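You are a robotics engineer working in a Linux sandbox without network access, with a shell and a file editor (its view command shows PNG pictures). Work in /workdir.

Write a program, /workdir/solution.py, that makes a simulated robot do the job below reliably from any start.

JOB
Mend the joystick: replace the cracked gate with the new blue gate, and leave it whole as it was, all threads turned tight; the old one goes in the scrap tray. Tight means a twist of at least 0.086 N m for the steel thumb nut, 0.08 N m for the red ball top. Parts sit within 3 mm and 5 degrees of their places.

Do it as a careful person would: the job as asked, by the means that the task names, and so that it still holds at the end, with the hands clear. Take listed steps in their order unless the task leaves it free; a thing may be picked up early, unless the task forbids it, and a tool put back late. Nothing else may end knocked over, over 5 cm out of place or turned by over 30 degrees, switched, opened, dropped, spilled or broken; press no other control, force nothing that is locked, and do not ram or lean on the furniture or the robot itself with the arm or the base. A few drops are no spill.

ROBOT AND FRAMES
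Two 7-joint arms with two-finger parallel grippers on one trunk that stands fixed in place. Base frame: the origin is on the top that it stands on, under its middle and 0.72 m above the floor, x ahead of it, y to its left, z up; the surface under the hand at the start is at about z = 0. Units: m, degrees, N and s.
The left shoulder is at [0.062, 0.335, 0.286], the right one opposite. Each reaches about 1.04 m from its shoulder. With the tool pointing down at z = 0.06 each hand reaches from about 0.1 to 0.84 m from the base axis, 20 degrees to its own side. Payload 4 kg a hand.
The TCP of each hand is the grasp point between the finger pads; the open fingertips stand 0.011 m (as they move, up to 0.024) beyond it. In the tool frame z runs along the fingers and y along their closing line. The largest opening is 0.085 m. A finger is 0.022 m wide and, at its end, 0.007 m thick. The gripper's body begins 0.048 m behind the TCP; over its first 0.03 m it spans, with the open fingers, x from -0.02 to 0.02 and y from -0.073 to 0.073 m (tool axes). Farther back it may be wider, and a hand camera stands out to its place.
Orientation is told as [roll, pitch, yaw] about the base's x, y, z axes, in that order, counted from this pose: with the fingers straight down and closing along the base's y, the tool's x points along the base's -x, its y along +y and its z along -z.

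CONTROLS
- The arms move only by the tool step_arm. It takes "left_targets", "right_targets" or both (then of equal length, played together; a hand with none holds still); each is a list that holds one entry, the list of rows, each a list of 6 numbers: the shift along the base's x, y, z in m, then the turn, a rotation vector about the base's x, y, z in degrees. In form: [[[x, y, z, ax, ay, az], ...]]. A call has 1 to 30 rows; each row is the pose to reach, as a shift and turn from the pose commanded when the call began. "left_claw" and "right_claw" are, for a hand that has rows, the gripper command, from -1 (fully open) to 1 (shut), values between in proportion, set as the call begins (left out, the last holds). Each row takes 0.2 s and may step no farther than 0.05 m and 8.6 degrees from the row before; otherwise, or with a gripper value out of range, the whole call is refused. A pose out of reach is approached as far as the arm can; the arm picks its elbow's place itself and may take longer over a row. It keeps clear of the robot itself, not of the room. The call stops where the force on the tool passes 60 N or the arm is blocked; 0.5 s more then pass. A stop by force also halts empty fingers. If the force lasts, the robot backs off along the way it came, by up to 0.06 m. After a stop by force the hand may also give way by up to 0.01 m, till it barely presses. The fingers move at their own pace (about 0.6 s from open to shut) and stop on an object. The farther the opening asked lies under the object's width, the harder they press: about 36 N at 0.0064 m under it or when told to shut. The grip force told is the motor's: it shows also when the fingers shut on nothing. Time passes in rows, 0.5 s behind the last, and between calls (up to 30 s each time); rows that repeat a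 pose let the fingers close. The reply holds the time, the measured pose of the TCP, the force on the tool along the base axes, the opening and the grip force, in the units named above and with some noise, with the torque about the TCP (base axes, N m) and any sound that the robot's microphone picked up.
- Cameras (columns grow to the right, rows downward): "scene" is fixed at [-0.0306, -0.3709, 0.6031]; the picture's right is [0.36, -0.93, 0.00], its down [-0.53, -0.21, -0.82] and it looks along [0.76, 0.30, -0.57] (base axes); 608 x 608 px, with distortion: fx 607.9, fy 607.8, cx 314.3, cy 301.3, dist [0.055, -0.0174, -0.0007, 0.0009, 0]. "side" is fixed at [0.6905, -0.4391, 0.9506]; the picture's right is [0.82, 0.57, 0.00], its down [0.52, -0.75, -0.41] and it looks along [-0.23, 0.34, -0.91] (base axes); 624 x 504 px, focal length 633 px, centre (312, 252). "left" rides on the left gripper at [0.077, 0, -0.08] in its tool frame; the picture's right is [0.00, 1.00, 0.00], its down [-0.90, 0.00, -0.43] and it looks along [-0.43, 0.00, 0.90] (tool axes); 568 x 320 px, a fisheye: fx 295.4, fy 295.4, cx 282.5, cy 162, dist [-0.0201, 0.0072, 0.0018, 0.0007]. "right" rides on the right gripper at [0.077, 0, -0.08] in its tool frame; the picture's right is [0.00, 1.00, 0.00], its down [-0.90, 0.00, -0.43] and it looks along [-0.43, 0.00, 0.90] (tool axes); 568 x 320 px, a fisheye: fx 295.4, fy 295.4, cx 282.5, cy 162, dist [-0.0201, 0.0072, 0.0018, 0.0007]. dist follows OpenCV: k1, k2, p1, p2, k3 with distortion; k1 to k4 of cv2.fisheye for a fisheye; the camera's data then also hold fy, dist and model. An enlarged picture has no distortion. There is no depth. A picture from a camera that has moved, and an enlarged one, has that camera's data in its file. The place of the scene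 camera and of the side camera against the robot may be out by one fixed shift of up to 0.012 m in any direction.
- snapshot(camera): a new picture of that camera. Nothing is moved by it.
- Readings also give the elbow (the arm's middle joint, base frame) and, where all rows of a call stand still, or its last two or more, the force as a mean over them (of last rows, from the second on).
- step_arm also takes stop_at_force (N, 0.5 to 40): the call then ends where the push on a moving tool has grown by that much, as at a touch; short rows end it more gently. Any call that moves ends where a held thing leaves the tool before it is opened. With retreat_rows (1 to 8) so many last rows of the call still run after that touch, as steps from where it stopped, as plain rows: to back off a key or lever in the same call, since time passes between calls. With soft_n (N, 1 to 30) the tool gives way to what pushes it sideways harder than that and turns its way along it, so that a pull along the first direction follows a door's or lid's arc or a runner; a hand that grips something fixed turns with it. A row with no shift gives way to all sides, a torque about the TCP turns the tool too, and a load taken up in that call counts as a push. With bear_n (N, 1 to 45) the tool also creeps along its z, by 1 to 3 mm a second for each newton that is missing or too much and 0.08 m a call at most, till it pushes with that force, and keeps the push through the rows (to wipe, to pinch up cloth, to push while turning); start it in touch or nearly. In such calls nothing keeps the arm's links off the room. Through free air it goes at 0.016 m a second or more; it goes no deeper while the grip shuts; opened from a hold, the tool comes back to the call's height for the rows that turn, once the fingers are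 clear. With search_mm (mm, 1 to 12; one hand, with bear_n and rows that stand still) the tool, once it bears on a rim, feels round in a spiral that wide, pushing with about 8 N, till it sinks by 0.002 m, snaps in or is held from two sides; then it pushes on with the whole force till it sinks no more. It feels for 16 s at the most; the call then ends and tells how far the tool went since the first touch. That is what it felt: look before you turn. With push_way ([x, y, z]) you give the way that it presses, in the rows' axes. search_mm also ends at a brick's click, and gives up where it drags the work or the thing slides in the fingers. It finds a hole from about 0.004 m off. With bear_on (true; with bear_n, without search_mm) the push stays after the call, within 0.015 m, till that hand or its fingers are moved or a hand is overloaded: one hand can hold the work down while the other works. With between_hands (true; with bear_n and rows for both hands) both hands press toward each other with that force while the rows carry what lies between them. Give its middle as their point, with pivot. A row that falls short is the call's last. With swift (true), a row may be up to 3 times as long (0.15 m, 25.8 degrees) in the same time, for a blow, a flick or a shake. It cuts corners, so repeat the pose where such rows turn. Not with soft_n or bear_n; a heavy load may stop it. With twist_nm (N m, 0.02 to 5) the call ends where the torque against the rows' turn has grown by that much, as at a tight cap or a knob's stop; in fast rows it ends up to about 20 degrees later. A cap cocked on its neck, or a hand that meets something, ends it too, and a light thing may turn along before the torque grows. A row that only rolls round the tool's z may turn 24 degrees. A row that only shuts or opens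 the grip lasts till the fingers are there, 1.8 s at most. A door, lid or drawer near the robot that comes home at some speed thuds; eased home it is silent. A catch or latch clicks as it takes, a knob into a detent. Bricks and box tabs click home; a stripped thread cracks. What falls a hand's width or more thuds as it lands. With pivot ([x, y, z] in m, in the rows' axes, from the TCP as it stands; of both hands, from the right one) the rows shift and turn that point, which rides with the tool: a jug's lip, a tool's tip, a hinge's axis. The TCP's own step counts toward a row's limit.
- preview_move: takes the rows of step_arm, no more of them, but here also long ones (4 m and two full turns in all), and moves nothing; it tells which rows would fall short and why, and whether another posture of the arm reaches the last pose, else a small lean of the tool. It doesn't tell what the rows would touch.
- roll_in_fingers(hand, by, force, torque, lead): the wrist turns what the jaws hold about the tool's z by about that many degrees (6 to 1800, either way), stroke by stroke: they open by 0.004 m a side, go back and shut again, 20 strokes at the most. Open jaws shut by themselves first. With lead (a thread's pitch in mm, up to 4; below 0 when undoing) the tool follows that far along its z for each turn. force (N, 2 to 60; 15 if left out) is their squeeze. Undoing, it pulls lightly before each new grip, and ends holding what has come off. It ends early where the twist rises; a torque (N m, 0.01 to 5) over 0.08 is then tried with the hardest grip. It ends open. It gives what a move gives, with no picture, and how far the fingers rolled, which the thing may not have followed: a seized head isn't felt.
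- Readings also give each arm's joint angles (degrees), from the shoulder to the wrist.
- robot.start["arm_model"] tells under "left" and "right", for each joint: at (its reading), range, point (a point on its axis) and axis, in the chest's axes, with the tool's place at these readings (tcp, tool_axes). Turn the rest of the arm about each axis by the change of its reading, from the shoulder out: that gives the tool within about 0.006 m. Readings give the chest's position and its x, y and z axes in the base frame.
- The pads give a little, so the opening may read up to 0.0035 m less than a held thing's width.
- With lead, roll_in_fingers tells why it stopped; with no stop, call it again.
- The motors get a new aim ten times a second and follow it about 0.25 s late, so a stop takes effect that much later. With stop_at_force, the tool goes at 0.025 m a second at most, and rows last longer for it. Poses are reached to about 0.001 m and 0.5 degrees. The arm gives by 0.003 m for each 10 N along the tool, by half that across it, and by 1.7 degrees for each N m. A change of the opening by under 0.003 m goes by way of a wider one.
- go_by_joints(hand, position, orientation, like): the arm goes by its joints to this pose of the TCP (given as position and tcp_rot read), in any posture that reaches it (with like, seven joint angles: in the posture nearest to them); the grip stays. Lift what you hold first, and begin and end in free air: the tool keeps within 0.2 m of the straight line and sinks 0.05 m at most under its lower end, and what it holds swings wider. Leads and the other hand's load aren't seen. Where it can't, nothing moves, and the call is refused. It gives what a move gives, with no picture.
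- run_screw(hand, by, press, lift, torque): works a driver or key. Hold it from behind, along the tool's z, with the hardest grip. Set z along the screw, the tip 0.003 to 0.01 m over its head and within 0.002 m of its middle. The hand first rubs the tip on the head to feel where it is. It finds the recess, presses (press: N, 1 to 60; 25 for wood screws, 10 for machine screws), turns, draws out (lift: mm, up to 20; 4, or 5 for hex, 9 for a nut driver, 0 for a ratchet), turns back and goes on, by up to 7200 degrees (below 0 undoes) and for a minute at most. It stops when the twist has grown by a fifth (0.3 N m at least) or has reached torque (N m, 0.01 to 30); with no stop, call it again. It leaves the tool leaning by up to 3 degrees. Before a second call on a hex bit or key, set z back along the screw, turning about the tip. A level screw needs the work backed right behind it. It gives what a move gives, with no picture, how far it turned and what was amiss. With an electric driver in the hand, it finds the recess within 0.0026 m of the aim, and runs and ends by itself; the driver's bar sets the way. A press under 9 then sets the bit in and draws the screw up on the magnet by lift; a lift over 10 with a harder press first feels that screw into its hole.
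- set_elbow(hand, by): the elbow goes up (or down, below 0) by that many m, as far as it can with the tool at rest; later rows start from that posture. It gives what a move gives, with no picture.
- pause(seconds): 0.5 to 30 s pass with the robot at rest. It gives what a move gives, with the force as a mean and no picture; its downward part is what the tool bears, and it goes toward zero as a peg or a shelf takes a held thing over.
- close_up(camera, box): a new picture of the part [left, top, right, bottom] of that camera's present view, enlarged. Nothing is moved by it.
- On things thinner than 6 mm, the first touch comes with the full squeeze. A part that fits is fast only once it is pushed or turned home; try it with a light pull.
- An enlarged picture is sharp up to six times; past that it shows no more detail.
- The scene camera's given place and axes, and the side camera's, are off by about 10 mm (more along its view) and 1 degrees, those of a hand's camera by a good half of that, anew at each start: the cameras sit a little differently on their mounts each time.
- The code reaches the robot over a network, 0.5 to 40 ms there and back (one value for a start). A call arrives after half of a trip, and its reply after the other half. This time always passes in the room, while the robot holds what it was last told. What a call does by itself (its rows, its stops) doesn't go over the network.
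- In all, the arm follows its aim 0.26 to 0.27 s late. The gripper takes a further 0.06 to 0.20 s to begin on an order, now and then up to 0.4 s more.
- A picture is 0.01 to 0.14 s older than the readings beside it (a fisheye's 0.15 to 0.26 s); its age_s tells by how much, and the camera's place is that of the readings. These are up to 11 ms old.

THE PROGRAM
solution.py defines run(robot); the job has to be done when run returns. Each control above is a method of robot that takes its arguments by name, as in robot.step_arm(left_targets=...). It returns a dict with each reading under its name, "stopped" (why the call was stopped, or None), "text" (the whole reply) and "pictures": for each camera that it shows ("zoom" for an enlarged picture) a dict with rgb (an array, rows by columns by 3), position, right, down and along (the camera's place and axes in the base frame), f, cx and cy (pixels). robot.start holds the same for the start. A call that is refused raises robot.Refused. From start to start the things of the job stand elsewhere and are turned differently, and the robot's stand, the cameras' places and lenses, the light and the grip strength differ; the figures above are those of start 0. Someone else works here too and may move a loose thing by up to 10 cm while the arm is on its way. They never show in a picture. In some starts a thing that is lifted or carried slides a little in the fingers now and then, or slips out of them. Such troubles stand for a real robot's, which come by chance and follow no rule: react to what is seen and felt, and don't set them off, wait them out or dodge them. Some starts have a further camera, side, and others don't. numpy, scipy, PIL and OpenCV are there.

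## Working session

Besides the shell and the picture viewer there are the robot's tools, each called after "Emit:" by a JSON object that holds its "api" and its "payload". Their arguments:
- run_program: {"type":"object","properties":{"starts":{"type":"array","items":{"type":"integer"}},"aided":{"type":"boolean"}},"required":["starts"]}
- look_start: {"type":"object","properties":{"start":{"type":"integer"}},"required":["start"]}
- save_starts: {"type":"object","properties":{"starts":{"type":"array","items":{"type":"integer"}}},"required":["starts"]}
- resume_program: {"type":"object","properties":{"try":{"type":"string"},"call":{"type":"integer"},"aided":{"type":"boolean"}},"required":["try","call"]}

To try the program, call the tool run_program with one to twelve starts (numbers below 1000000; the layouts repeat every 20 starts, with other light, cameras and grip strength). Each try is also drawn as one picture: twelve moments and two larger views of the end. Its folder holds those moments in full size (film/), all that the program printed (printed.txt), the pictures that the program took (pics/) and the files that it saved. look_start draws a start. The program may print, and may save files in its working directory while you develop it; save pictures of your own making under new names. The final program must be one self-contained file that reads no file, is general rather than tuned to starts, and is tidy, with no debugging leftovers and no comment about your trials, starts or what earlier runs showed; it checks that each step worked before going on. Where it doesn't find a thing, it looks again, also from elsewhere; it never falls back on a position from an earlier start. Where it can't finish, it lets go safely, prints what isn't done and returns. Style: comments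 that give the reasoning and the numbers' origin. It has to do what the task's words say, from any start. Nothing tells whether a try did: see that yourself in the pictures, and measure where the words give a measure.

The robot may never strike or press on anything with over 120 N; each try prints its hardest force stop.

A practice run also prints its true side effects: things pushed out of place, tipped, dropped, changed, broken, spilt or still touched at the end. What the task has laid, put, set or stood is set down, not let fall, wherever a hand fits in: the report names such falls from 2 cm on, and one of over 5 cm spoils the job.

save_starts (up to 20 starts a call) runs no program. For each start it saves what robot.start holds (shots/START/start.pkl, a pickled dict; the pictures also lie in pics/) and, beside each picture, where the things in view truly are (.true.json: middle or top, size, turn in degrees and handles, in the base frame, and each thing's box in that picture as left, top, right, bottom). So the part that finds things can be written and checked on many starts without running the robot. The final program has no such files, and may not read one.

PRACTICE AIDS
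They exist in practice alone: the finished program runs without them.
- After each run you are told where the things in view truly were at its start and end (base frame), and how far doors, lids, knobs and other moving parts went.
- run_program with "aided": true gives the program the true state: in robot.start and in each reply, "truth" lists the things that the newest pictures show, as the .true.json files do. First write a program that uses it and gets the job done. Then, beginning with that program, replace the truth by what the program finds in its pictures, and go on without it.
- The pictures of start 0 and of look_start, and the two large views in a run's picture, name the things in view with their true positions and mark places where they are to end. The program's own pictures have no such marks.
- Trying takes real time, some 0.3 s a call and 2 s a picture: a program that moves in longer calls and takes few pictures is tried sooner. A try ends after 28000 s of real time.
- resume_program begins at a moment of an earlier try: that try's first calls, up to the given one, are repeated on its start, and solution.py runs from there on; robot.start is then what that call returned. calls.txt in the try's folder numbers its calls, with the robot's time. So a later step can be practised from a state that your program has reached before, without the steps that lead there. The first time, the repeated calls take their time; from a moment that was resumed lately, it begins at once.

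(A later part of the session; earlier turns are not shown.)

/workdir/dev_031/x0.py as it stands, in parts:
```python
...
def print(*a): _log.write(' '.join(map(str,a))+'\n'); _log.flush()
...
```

Emit:
{"api": "run_program", "payload": {"starts": [515,516,517,518,519,520,521,522,523,524,525,526]}}

```text
start 515: the program ran to its end; ended at 1436 s after 651 calls; force stops 0; side effects: none; picture: runs/035_start515/film.png
truly, at the start (base frame, m): joystick case middle [0.666, -0.191, 0.05], turned 11.0 degrees; blue gate middle [0.849, -0.102, 0.02], turned 5.0 degrees; clear gate cover middle [0.6, -0.204, 0.05], turned 11.0 degrees; white dust sleeve middle [0.6, -0.204, 0.067], turned 11.0 degrees; steel thumb nut middle [0.607, -0.244, 0.059], turned 11.0 degrees; steel thumb nut middle [0.592, -0.165, 0.059], turned 11.0 degrees; red ball top middle [0.6, -0.204, 0.099], turned 11.0 degrees; cracked gate middle [0.6, -0.204, 0.042], turned 11.0 degrees; scrap top [0.412, -0.157, 0.011], turned 5.0 degrees; leaflet middle [0.682, 0.169, 0.133], turned 17.0 degrees; scrap tray middle [0.412, -0.157, 0.02], turned 5.0 degrees; orange t-shirt middle [0.181, 0.008, 0.028]
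truly, at the end (base frame, m): joystick case middle [0.666, -0.192, 0.05], turned 11.0 degrees; blue gate middle [0.599, -0.205, 0.042], turned 11.0 degrees; clear gate cover middle [0.599, -0.205, 0.05], turned 11.0 degrees; white dust sleeve middle [0.599, -0.205, 0.067], turned 11.0 degrees; steel thumb nut middle [0.607, -0.244, 0.059], turned -12.0 degrees; steel thumb nut middle [0.592, -0.166, 0.059], turned -13.0 degrees; red ball top middle [0.599, -0.205, 0.099], turned 24.0 degrees; cracked gate middle [0.413, -0.156, 0.016], turned -175.0 degrees; scrap top [0.412, -0.157, 0.011], turned 5.0 degrees; joystick repair board middle [0.64, -0.179, 0.008], turned 5.0 degrees; scrap tray middle [0.412, -0.157, 0.02], turned 5.0 degrees
Trouble with the cracked gate: it slipped out of the fingers.
Trouble with the cracked gate: the fingers did not close on the cracked gate.
The joystick is mended.

start 516: the program ran to its end; ended at 1223 s after 600 calls; force stops 0; side effects: none; picture: runs/035_start516/film.png
truly, at the start (base frame, m): joystick case middle [0.669, -0.197, 0.05], turned 8.0 degrees; blue gate middle [0.891, -0.111, 0.02], turned 6.0 degrees; clear gate cover middle [0.602, -0.206, 0.05], turned 8.0 degrees; white dust sleeve middle [0.602, -0.206, 0.067], turned 8.0 degrees; steel thumb nut middle [0.607, -0.246, 0.059], turned 8.0 degrees; steel thumb nut middle [0.596, -0.167, 0.059], turned 8.0 degrees; red ball top middle [0.602, -0.206, 0.099], turned 8.0 degrees; cracked gate middle [0.602, -0.206, 0.042], turned 8.0 degrees; scrap top [0.455, -0.175, 0.011], turned 6.0 degrees; leaflet middle [0.691, 0.141, 0.133], turned -3.0 degrees; scrap tray middle [0.455, -0.175, 0.02], turned 6.0 degrees; joystick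 repair board middle [0.683, -0.192, 0.008], turned 6.0 degrees; orange t-shirt middle [0.181, 0.008, 0.028]
truly, at the end (base frame, m): joystick case middle [0.669, -0.195, 0.05], turned 8.0 degrees; blue gate middle [0.602, -0.204, 0.042], turned 7.0 degrees; clear gate cover middle [0.601, -0.204, 0.05], turned 8.0 degrees; white dust sleeve middle [0.602, -0.204, 0.067], turned 8.0 degrees; steel thumb nut middle [0.607, -0.244, 0.059], turned -13.0 degrees; steel thumb nut middle [0.596, -0.165, 0.059], turned -13.0 degrees; red ball top middle [0.602, -0.204, 0.099], turned 13.0 degrees; cracked gate middle [0.456, -0.173, 0.016], turned 5.0 degrees; scrap top [0.456, -0.175, 0.011], turned 6.0 degrees; joystick repair board middle [0.684, -0.192, 0.008], turned 6.0 degrees; scrap tray middle [0.456, -0.175, 0.02], turned 6.0 degrees; leaflet middle [0.691, 0.141, 0.133], turned -3.0 degrees
The joystick is mended.

start 517: the program ran to its end; ended at 1192 s after 588 calls; force stops 0; side effects: none; picture: runs/035_start517/film.png
truly, at the start (base frame, m): joystick case middle [0.681, -0.201, 0.05], turned 16.0 degrees; blue gate middle [0.866, -0.118, 0.02], turned 4.0 degrees; clear gate cover middle [0.615, -0.219, 0.05], turned 16.0 degrees; white dust sleeve middle [0.615, -0.219, 0.067], turned 16.0 degrees; steel thumb nut middle [0.626, -0.258, 0.059], turned 16.0 degrees; steel thumb nut middle [0.605, -0.181, 0.059], turned 16.0 degrees; red ball top middle [0.615, -0.219, 0.099], turned 16.0 degrees; cracked gate middle [0.615, -0.219, 0.042], turned 16.0 degrees; scrap top [0.429, -0.166, 0.011], turned 4.0 degrees; leaflet middle [0.579, 0.161, 0.133], turned -13.0 degrees; scrap tray middle [0.429, -0.166, 0.02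], turned 4.0 degrees; joystick repair board middle [0.656, -0.192, 0.008], turned 4.0 degrees; orange t-shirt middle [0.181, 0.008, 0.028]
truly, at the end (base frame, m): joystick case middle [0.68, -0.201, 0.05], turned 15.0 degrees; blue gate middle [0.616, -0.219, 0.042], turned 15.0 degrees; clear gate cover middle [0.615, -0.219, 0.05], turned 15.0 degrees; white dust sleeve middle [0.615, -0.219, 0.067], turned 48.0 degrees; steel thumb nut middle [0.626, -0.258, 0.059], turned -4.0 degrees; steel thumb nut middle [0.604, -0.181, 0.059], turned 0.0 degrees; red ball top middle [0.615, -0.219, 0.099], turned 30.0 degrees; cracked gate middle [0.429, -0.165, 0.016], turned 4.0 degrees; scrap top [0.428, -0.167, 0.011], turned 4.0 degrees; joystick repair board middle [0.656, -0.192, 0.008], turned 4.0 degrees; scrap tray middle [0.428, -0.167, 0.02], turned 4.0 degrees; leaflet middle [0.579, 0.161, 0.133], turned -13.0 degrees
The joystick is mended.

start 518: the program ran to its end; ended at 1422 s after 701 calls; force stops 0; side effects: none; picture: runs/035_start518/film.png
truly, at the start (base frame, m): joystick case middle [0.64, -0.243, 0.05], turned -8.0 degrees; blue gate middle [0.843, -0.146, 0.02], turned 2.0 degrees; clear gate cover middle [0.572, -0.234, 0.05], turned -8.0 degrees; white dust sleeve middle [0.572, -0.234, 0.067], turned -8.0 degrees; steel thumb nut middle [0.567, -0.273, 0.059], turned -8.0 degrees; steel thumb nut middle [0.577, -0.194, 0.059], turned -8.0 degrees; red ball top middle [0.572, -0.234, 0.099], turned -8.0 degrees; cracked gate middle [0.572, -0.234, 0.042], turned -8.0 degrees; scrap top [0.404, -0.181, 0.011], turned 2.0 degrees; scrap tray middle [0.404, -0.181, 0.02], turned 2.0 degrees; leaflet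 middle [0.67, 0.122, 0.133], turned 18.0 degrees; joystick repair board middle [0.63, -0.213, 0.008], turned 2.0 degrees; orange t-shirt middle [0.181, 0.008, 0.028]
truly, at the end (base frame, m): joystick case middle [0.638, -0.242, 0.05], turned -8.0 degrees; blue gate middle [0.571, -0.232, 0.042], turned -7.0 degrees; clear gate cover middle [0.571, -0.232, 0.05], turned 172.0 degrees; white dust sleeve middle [0.571, -0.232, 0.067], turned -8.0 degrees; steel thumb nut middle [0.566, -0.272, 0.059], turned -24.0 degrees; steel thumb nut middle [0.576, -0.193, 0.059], turned -47.0 degrees; red ball top middle [0.571, -0.232, 0.099], turned -15.0 degrees; cracked gate middle [0.405, -0.18, 0.016], turned 2.0 degrees; scrap top [0.405, -0.18, 0.011], turned 2.0 degrees; joystick repair board middle [0.63, -0.213, 0.008], turned 2.0 degrees; scrap tray middle [0.405, -0.18, 0.02], turned 2.0 degrees; leaflet middle [0.67, 0.122, 0.133], turned 18.0 degrees
Trouble with the gate cover: it slipped out of the fingers.
Trouble with the cracked gate: it slipped out of the fingers.
Trouble with the second thumb nut: it slipped out of the fingers.
The joystick is mended.

start 519: the program ran to its end; ended at 1177 s after 588 calls; force stops 0; side effects: none; picture: runs/035_start519/film.png
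truly, at the start (base frame, m): joystick case middle [0.636, -0.171, 0.05], turned 7.0 degrees; blue gate middle [0.845, -0.12, 0.02], turned 3.0 degrees; clear gate cover middle [0.569, -0.18, 0.05], turned 7.0 degrees; white dust sleeve middle [0.569, -0.18, 0.067], turned 7.0 degrees; steel thumb nut middle [0.574, -0.219, 0.059], turned 7.0 degrees; steel thumb nut middle [0.563, -0.14, 0.059], turned 7.0 degrees; red ball top middle [0.569, -0.18, 0.099], turned 7.0 degrees; cracked gate middle [0.569, -0.18, 0.042], turned 7.0 degrees; scrap top [0.407, -0.163, 0.011], turned 3.0 degrees; leaflet middle [0.683, 0.121, 0.133], turned 7.0 degrees; scrap tray middle [0.407, -0.163, 0.02], turned 3.0 degrees; orange t-shirt middle [0.181, 0.008, 0.028]
truly, at the end (base frame, m): joystick case middle [0.635, -0.172, 0.05], turned 7.0 degrees; blue gate middle [0.569, -0.18, 0.042], turned 7.0 degrees; clear gate cover middle [0.568, -0.18, 0.05], turned 7.0 degrees; white dust sleeve middle [0.568, -0.18, 0.067], turned 7.0 degrees; steel thumb nut middle [0.573, -0.22, 0.059], turned -13.0 degrees; steel thumb nut middle [0.563, -0.14, 0.059], turned -20.0 degrees; red ball top middle [0.568, -0.18, 0.099], turned 8.0 degrees; cracked gate middle [0.407, -0.162, 0.016], turned 3.0 degrees; scrap top [0.407, -0.164, 0.011], turned 3.0 degrees; joystick repair board middle [0.634, -0.192, 0.008], turned 3.0 degrees; scrap tray middle [0.407, -0.164, 0.02], turned 3.0 degrees; leaflet middle [0.683, 0.121, 0.133], turned 7.0 degrees
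The joystick is mended.

start 520: the program ran to its end; ended at 1236 s after 633 calls; force stops 0; side effects: none; picture: runs/035_start520/film.png
truly, at the start (base frame, m): joystick case middle [0.663, -0.158, 0.05], turned 1.0 degrees; blue gate middle [0.864, -0.127, 0.02], turned 5.0 degrees; clear gate cover middle [0.595, -0.16, 0.05], turned 1.0 degrees; white dust sleeve middle [0.595, -0.16, 0.067], turned 1.0 degrees; steel thumb nut middle [0.595, -0.2, 0.059], turned 1.0 degrees; steel thumb nut middle [0.594, -0.12, 0.059], turned 1.0 degrees; red ball top middle [0.595, -0.16, 0.099], turned 1.0 degrees; cracked gate middle [0.595, -0.16, 0.042], turned 1.0 degrees; scrap top [0.427, -0.185, 0.011], turned 5.0 degrees; leaflet middle [0.57, 0.162, 0.133], turned -13.0 degrees; scrap tray middle [0.427, -0.185, 0.02], turned 5.0 degrees; joystick repair board middle [0.655, -0.205, 0.008], turned 5.0 degrees; orange t-shirt middle [0.181, 0.008, 0.028]
truly, at the end (base frame, m): joystick case middle [0.663, -0.159, 0.05], turned 1.0 degrees; blue gate middle [0.595, -0.161, 0.042], turned 1.0 degrees; clear gate cover middle [0.596, -0.16, 0.05], turned 1.0 degrees; white dust sleeve middle [0.596, -0.16, 0.067], turned 1.0 degrees; steel thumb nut middle [0.596, -0.201, 0.059], turned -18.0 degrees; steel thumb nut middle [0.595, -0.121, 0.059], turned -13.0 degrees; red ball top middle [0.595, -0.161, 0.099], turned -5.0 degrees; cracked gate middle [0.428, -0.185, 0.016], turned 5.0 degrees; scrap top [0.428, -0.186, 0.011], turned 5.0 degrees; joystick repair board middle [0.656, -0.206, 0.008], turned 5.0 degrees; scrap tray middle [0.428, -0.186, 0.02], turned 5.0 degrees; leaflet middle [0.57, 0.162, 0.133], turned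 -13.0 degrees
The joystick is mended.

start 521: the program ran to its end; ended at 1242 s after 612 calls; force stops 0; side effects: none; picture: runs/035_start521/film.png
truly, at the start (base frame, m): joystick case middle [0.643, -0.163, 0.05], turned 13.0 degrees; blue gate middle [0.833, -0.11, 0.02], turned 6.0 degrees; clear gate cover middle [0.577, -0.179, 0.05], turned 13.0 degrees; white dust sleeve middle [0.577, -0.179, 0.067], turned 13.0 degrees; steel thumb nut middle [0.586, -0.218, 0.059], turned 13.0 degrees; steel thumb nut middle [0.568, -0.14, 0.059], turned 13.0 degrees; red ball top middle [0.577, -0.179, 0.099], turned 13.0 degrees; cracked gate middle [0.577, -0.179, 0.042], turned 13.0 degrees; scrap top [0.397, -0.173, 0.011], turned 6.0 degrees; leaflet middle [0.721, 0.129, 0.133], turned -3.0 degrees; scrap tray middle [0.397, -0.173, 0.02], turned 6.0 degrees; orange t-shirt middle [0.181, 0.008, 0.028]; joystick repair board middle [0.625, -0.19, 0.008], turned 6.0 degrees
truly, at the end (base frame, m): joystick case middle [0.644, -0.163, 0.05], turned 13.0 degrees; blue gate middle [0.578, -0.178, 0.042], turned 13.0 degrees; clear gate cover middle [0.577, -0.177, 0.05], turned 12.0 degrees; white dust sleeve middle [0.578, -0.177, 0.067], turned 6.0 degrees; steel thumb nut middle [0.586, -0.217, 0.059], turned -10.0 degrees; steel thumb nut middle [0.569, -0.139, 0.059], turned -11.0 degrees; red ball top middle [0.578, -0.178, 0.099], turned 21.0 degrees; cracked gate middle [0.399, -0.171, 0.016], turned 5.0 degrees; scrap top [0.399, -0.173, 0.011], turned 6.0 degrees; joystick repair board middle [0.627, -0.19, 0.008], turned 6.0 degrees; scrap tray middle [0.399, -0.173, 0.02], turned 6.0 degrees; leaflet middle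 [0.721, 0.129, 0.133], turned -3.0 degrees
Trouble with the gate cover: the fingers did not close on the gate cover.
The joystick is mended.

start 522: the program ran to its end; ended at 1351 s after 627 calls; force stops 0; side effects: none; picture: runs/035_start522/film.png
truly, at the start (base frame, m): joystick case middle [0.677, -0.193, 0.05], turned -2.0 degrees; blue gate middle [0.911, -0.137, 0.02], turned 1.0 degrees; clear gate cover middle [0.609, -0.191, 0.05], turned -2.0 degrees; white dust sleeve middle [0.609, -0.191, 0.067], turned -2.0 degrees; steel thumb nut middle [0.608, -0.231, 0.059], turned -2.0 degrees; steel thumb nut middle [0.611, -0.151, 0.059], turned -2.0 degrees; red ball top middle [0.609, -0.191, 0.099], turned -2.0 degrees; cracked gate middle [0.609, -0.191, 0.042], turned -2.0 degrees; scrap top [0.471, -0.164, 0.011], turned 1.0 degrees; leaflet middle [0.691, 0.152, 0.133], turned 15.0 degrees; scrap tray middle [0.471, -0.164, 0.02], turned 1.0 degrees; joystick repair board middle [0.697, -0.2, 0.008], turned 1.0 degrees; orange t-shirt middle [0.231, 0.008, 0.028]
truly, at the end (base frame, m): joystick case middle [0.677, -0.193, 0.05], turned -2.0 degrees; blue gate middle [0.61, -0.19, 0.042], turned -3.0 degrees; clear gate cover middle [0.609, -0.19, 0.05], turned -2.0 degrees; white dust sleeve middle [0.609, -0.19, 0.067], turned -2.0 degrees; steel thumb nut middle [0.607, -0.231, 0.059], turned -19.0 degrees; steel thumb nut middle [0.611, -0.151, 0.059], turned -21.0 degrees; red ball top middle [0.609, -0.191, 0.099], turned -18.0 degrees; cracked gate middle [0.47, -0.162, 0.016], turned 1.0 degrees; scrap top [0.472, -0.165, 0.011], turned 1.0 degrees; scrap tray middle [0.472, -0.165, 0.02], turned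 1.0 degrees; joystick repair board middle [0.697, -0.201, 0.008], turned 1.0 degrees; leaflet middle [0.691, 0.152, 0.133], turned 15.0 degrees
Trouble with the cracked gate: it slipped out of the fingers.
Trouble with the blue gate: it slipped out of the fingers.
The joystick is mended.

start 523: the program ran to its end; ended at 1165 s after 574 calls; force stops 0; side effects: none; picture: runs/035_start523/film.png
truly, at the start (base frame, m): joystick case middle [0.629, -0.241, 0.05], turned 5.0 degrees; blue gate middle [0.846, -0.145, 0.02], turned 0.0 degrees; clear gate cover middle [0.561, -0.247, 0.05], turned 5.0 degrees; white dust sleeve middle [0.561, -0.247, 0.067], turned 5.0 degrees; steel thumb nut middle [0.565, -0.287, 0.059], turned 5.0 degrees; steel thumb nut middle [0.557, -0.208, 0.059], turned 5.0 degrees; red ball top middle [0.561, -0.247, 0.099], turned 5.0 degrees; cracked gate middle [0.561, -0.247, 0.042], turned 5.0 degrees; scrap top [0.406, -0.167, 0.011], turned 0.0 degrees; leaflet middle [0.525, 0.145, 0.133], turned 3.0 degrees; scrap tray middle [0.406, -0.167, 0.02], turned 0.0 degrees; joystick repair board middle [0.631, -0.206, 0.008], turned 0.0 degrees; orange t-shirt middle [0.181, 0.008, 0.028]
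truly, at the end (base frame, m): joystick case middle [0.629, -0.241, 0.05], turned 5.0 degrees; blue gate middle [0.562, -0.247, 0.042], turned 5.0 degrees; clear gate cover middle [0.562, -0.247, 0.05], turned 5.0 degrees; white dust sleeve middle [0.562, -0.247, 0.067], turned 6.0 degrees; steel thumb nut middle [0.565, -0.287, 0.059], turned -14.0 degrees; steel thumb nut middle [0.558, -0.207, 0.059], turned -7.0 degrees; red ball top middle [0.562, -0.247, 0.099], turned 12.0 degrees; cracked gate middle [0.406, -0.166, 0.016], turned 1.0 degrees; scrap top [0.406, -0.167, 0.011], turned 0.0 degrees; joystick repair board middle [0.632, -0.206, 0.008], turned 0.0 degrees; leaflet middle [0.525, 0.145, 0.133], turned 3.0 degrees; scrap tray middle [0.406, -0.167, 0.02], turned 0.0 degrees
The joystick is mended.

start 524: the program ran to its end; ended at 1224 s after 622 calls; force stops 0; side effects: none; picture: runs/035_start524/film.png
truly, at the start (base frame, m): joystick case middle [0.653, -0.193, 0.05], turned -4.0 degrees; blue gate middle [0.867, -0.145, 0.02], turned -1.0 degrees; clear gate cover middle [0.586, -0.188, 0.05], turned -4.0 degrees; white dust sleeve middle [0.586, -0.188, 0.067], turned -4.0 degrees; steel thumb nut middle [0.583, -0.228, 0.059], turned -4.0 degrees; steel thumb nut middle [0.588, -0.149, 0.059], turned -4.0 degrees; red ball top middle [0.586, -0.188, 0.099], turned -4.0 degrees; cracked gate middle [0.586, -0.188, 0.042], turned -4.0 degrees; scrap top [0.427, -0.158, 0.011], turned -1.0 degrees; leaflet middle [0.687, 0.187, 0.133], turned 11.0 degrees; scrap tray middle [0.427, -0.158, 0.02], turned -1.0 degrees; joystick repair board middle [0.651, -0.202, 0.008], turned -1.0 degrees
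truly, at the end (base frame, m): joystick case middle [0.654, -0.194, 0.05], turned -4.0 degrees; blue gate middle [0.587, -0.189, 0.042], turned -4.0 degrees; clear gate cover middle [0.587, -0.189, 0.05], turned -4.0 degrees; white dust sleeve middle [0.586, -0.188, 0.067], turned -7.0 degrees; steel thumb nut middle [0.583, -0.229, 0.059], turned -24.0 degrees; steel thumb nut middle [0.589, -0.149, 0.059], turned -20.0 degrees; red ball top middle [0.586, -0.189, 0.099], turned -15.0 degrees; cracked gate middle [0.427, -0.157, 0.016], turned -1.0 degrees; scrap top [0.428, -0.159, 0.011], turned -1.0 degrees; joystick repair board middle [0.652, -0.202, 0.008], turned -1.0 degrees; scrap tray middle [0.428, -0.159, 0.02], turned -1.0 degrees
The joystick is mended.

start 525: the program ran to its end; ended at 1187 s after 592 calls; force stops 0; side effects: none; picture: runs/035_start525/film.png
truly, at the start (base frame, m): joystick case middle [0.656, -0.156, 0.05], turned -2.0 degrees; blue gate middle [0.873, -0.131, 0.02], turned 1.0 degrees; clear gate cover middle [0.588, -0.154, 0.05], turned -2.0 degrees; white dust sleeve middle [0.588, -0.154, 0.067], turned -2.0 degrees; steel thumb nut middle [0.587, -0.194, 0.059], turned -2.0 degrees; steel thumb nut middle [0.589, -0.114, 0.059], turned -2.0 degrees; red ball top middle [0.588, -0.154, 0.099], turned -2.0 degrees; cracked gate middle [0.588, -0.154, 0.042], turned -2.0 degrees; scrap top [0.433, -0.161, 0.011], turned 1.0 degrees; scrap tray middle [0.433, -0.161, 0.02], turned 1.0 degrees; leaflet middle [0.612, 0.143, 0.133], turned 13.0 degrees; joystick repair board middle [0.659, -0.196, 0.008], turned 1.0 degrees; orange t-shirt middle [0.181, 0.008, 0.028]
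truly, at the end (base frame, m): joystick case middle [0.656, -0.155, 0.05], turned -2.0 degrees; blue gate middle [0.588, -0.152, 0.042], turned -2.0 degrees; clear gate cover middle [0.589, -0.151, 0.05], turned -3.0 degrees; white dust sleeve middle [0.588, -0.152, 0.067], turned -6.0 degrees; steel thumb nut middle [0.586, -0.192, 0.059], turned -26.0 degrees; steel thumb nut middle [0.59, -0.112, 0.059], turned -45.0 degrees; red ball top middle [0.588, -0.152, 0.099], turned -13.0 degrees; cracked gate middle [0.433, -0.159, 0.016], turned 1.0 degrees; scrap top [0.433, -0.16, 0.011], turned 1.0 degrees; joystick repair board middle [0.66, -0.195, 0.008], turned 1.0 degrees; scrap tray middle [0.433, -0.16, 0.02], turned 1.0 degrees; leaflet middle [0.612, 0.143, 0.133], turned 13.0 degrees
The joystick is mended.

start 526: the program ran to its end; ended at 1276 s after 649 calls; force stops 0; side effects: none; picture: runs/035_start526/film.png
truly, at the start (base frame, m): joystick case middle [0.654, -0.157, 0.05], turned 2.0 degrees; blue gate middle [0.882, -0.139, 0.02], turned 0.0 degrees; clear gate cover middle [0.586, -0.16, 0.05], turned 2.0 degrees; white dust sleeve middle [0.586, -0.16, 0.067], turned 2.0 degrees; steel thumb nut middle [0.588, -0.2, 0.059], turned 2.0 degrees; steel thumb nut middle [0.585, -0.12, 0.059], turned 2.0 degrees; red ball top middle [0.586, -0.16, 0.099], turned 2.0 degrees; cracked gate middle [0.586, -0.16, 0.042], turned 2.0 degrees; scrap top [0.442, -0.162, 0.011], turned 0.0 degrees; leaflet middle [0.644, 0.178, 0.133], turned 10.0 degrees; scrap tray middle [0.442, -0.162, 0.02], turned 0.0 degrees; orange t-shirt middle [0.231, 0.008, 0.028]; joystick repair board middle [0.667, -0.201, 0.008],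 turned 0.0 degrees
truly, at the end (base frame, m): joystick case middle [0.655, -0.157, 0.05], turned 1.0 degrees; blue gate middle [0.587, -0.158, 0.042], turned 1.0 degrees; clear gate cover middle [0.587, -0.159, 0.05], turned 1.0 degrees; white dust sleeve middle [0.587, -0.158, 0.067], turned 1.0 degrees; steel thumb nut middle [0.588, -0.198, 0.059], turned -15.0 degrees; steel thumb nut middle [0.586, -0.118, 0.059], turned -17.0 degrees; red ball top middle [0.587, -0.158, 0.099], turned 130.0 degrees; cracked gate middle [0.443, -0.162, 0.016], turned 1.0 degrees; scrap top [0.443, -0.162, 0.011], turned 0.0 degrees; joystick repair board middle [0.668, -0.2, 0.008], turned 0.0 degrees; scrap tray middle [0.443, -0.162, 0.02], turned 0.0 degrees
Trouble with the ball top: the ball top is not held upright.
The joystick is mended.
```

View /workdir/runs/035_start526/film.png

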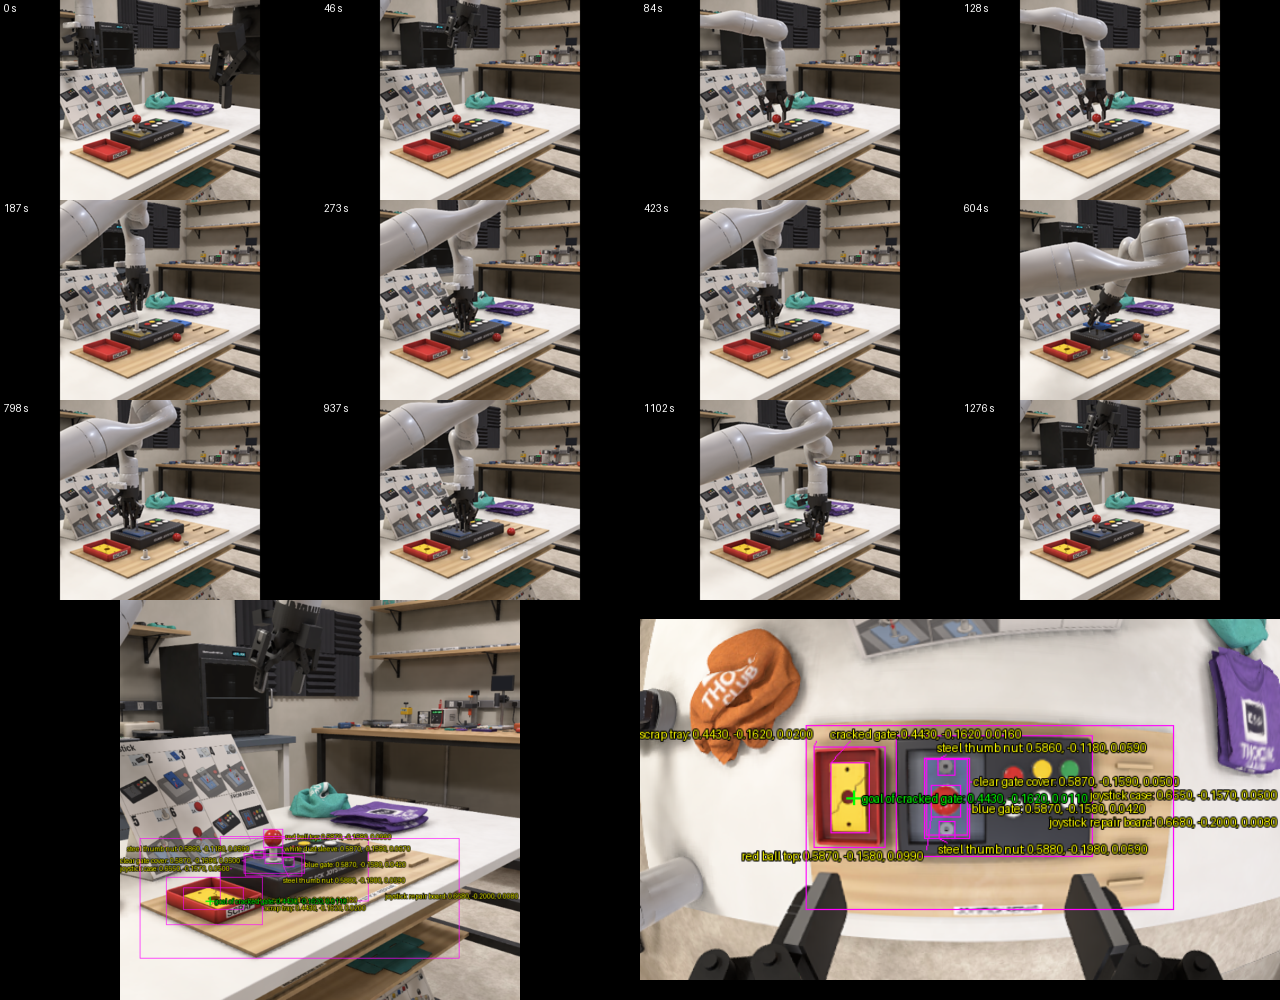

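View /workdir/runs/035_start518/film.png

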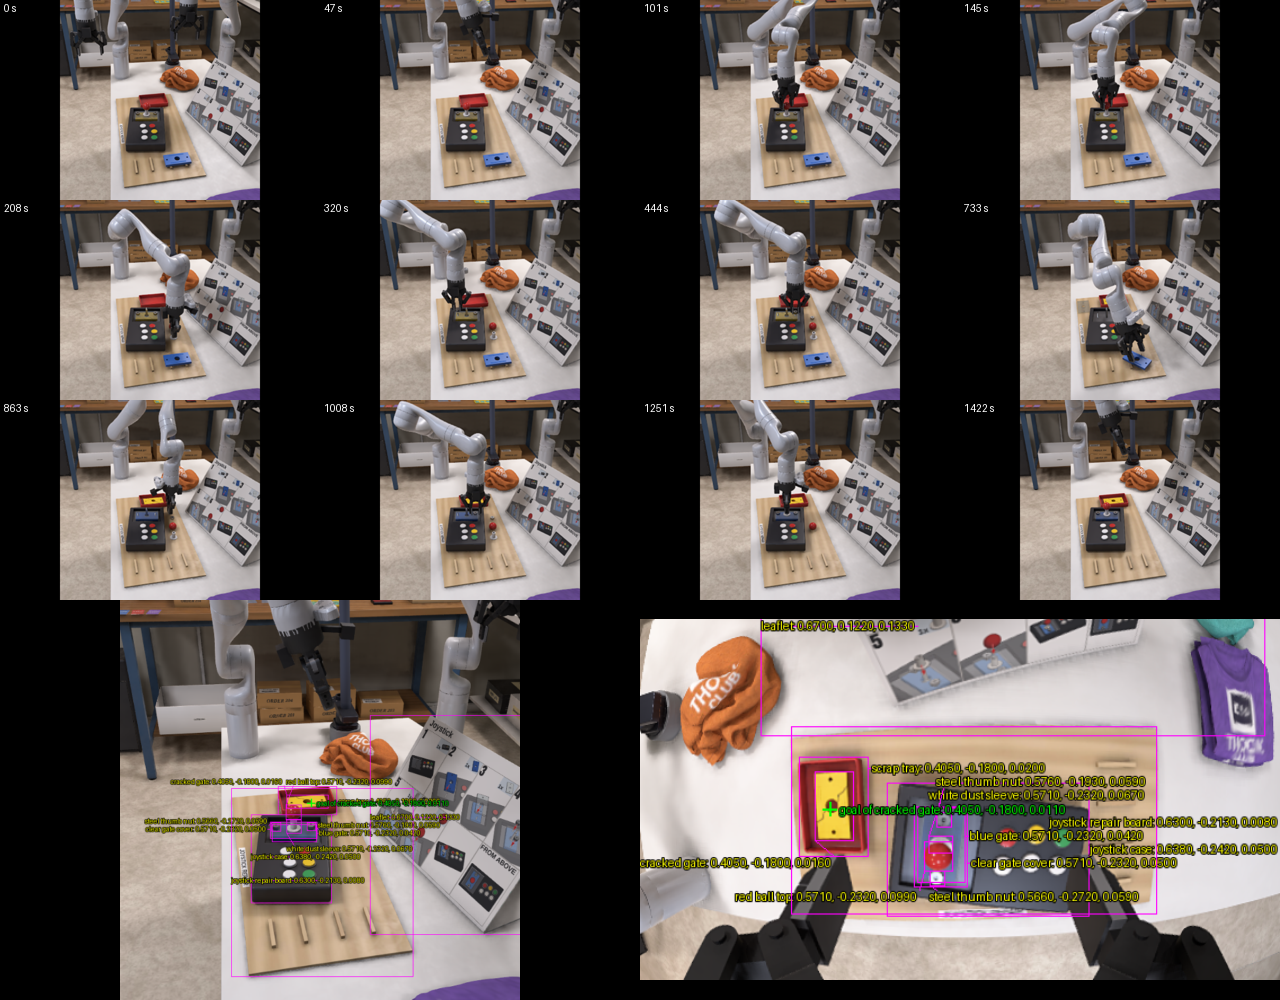

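```bash
cd /workdir; python3 - <<'E'
import numpy as np
# case x y yaw | gate x y yaw | cover x y yaw, true end values of run 035
D={515:(666,-192,11,599,-205,11,599,-205,11),516:(669,-195,8,602,-204,7,601,-204,8),517:(680,-201,15,616,-219,15,615,-219,15),
518:(638,-242,-8,571,-232,-7,571,-232,172),519:(635,-172,7,569,-180,7,568,-180,7),520:(663,-159,1,595,-161,1,596,-160,1),
521:(644,-163,13,578,-178,13,577,-177,12),522:(677,-193,-2,610,-190,-3,609,-190,-2),523:(629,-241,5,562,-247,5,562,-247,5),
524:(654,-194,-4,587,-189,-4,587,-189,-4),525:(656,-155,-2,588,-152,-2,589,-151,-3),526:(655,-157,1,587,-158,1,587,-159,1)}
for s,d in D.items():
    c=d[0]+1j*d[1]-68*np.exp(1j*np.radians(d[2])); print(s,[ (round(abs(d[k]+1j*d[k+1]-c),1),d[k+2]-d[2]) for k in (3,6)])
E
grep -l "Not sure\|Stopped" runs/035_*/printed.txt; cmp solution.py runs/035_start526/solution.py && cmp solution.py dev/v5/solution_clean.py && echo "file on disk is the one tried"; ls runs/035_start526/pics/*.png | wc -l
```

```text
515 [(np.float64(0.3), 0), (np.float64(0.3), 0)]
516 [(np.float64(0.6), -1), (np.float64(0.8), 0)]
517 [(np.float64(1.7), 0), (np.float64(0.8), 0)]
518 [(np.float64(0.6), 1), (np.float64(0.6), 180)]
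519 [(np.float64(1.5), 0), (np.float64(0.6), 0)]
520 [(np.float64(0.8), 0), (np.float64(1.0), 0)]
521 [(np.float64(0.4), 0), (np.float64(1.5), -1)]
522 [(np.float64(1.1), -1), (np.float64(0.6), 0)]
523 [(np.float64(0.7), 0), (np.float64(0.7), 0)]
524 [(np.float64(0.9), 0), (np.float64(0.9), 0)]
525 [(np.float64(0.6), 0), (np.float64(1.9), -1)]
526 [(np.float64(0.2), 0), (np.float64(0.8), 0)]
file on disk is the one tried
72
```

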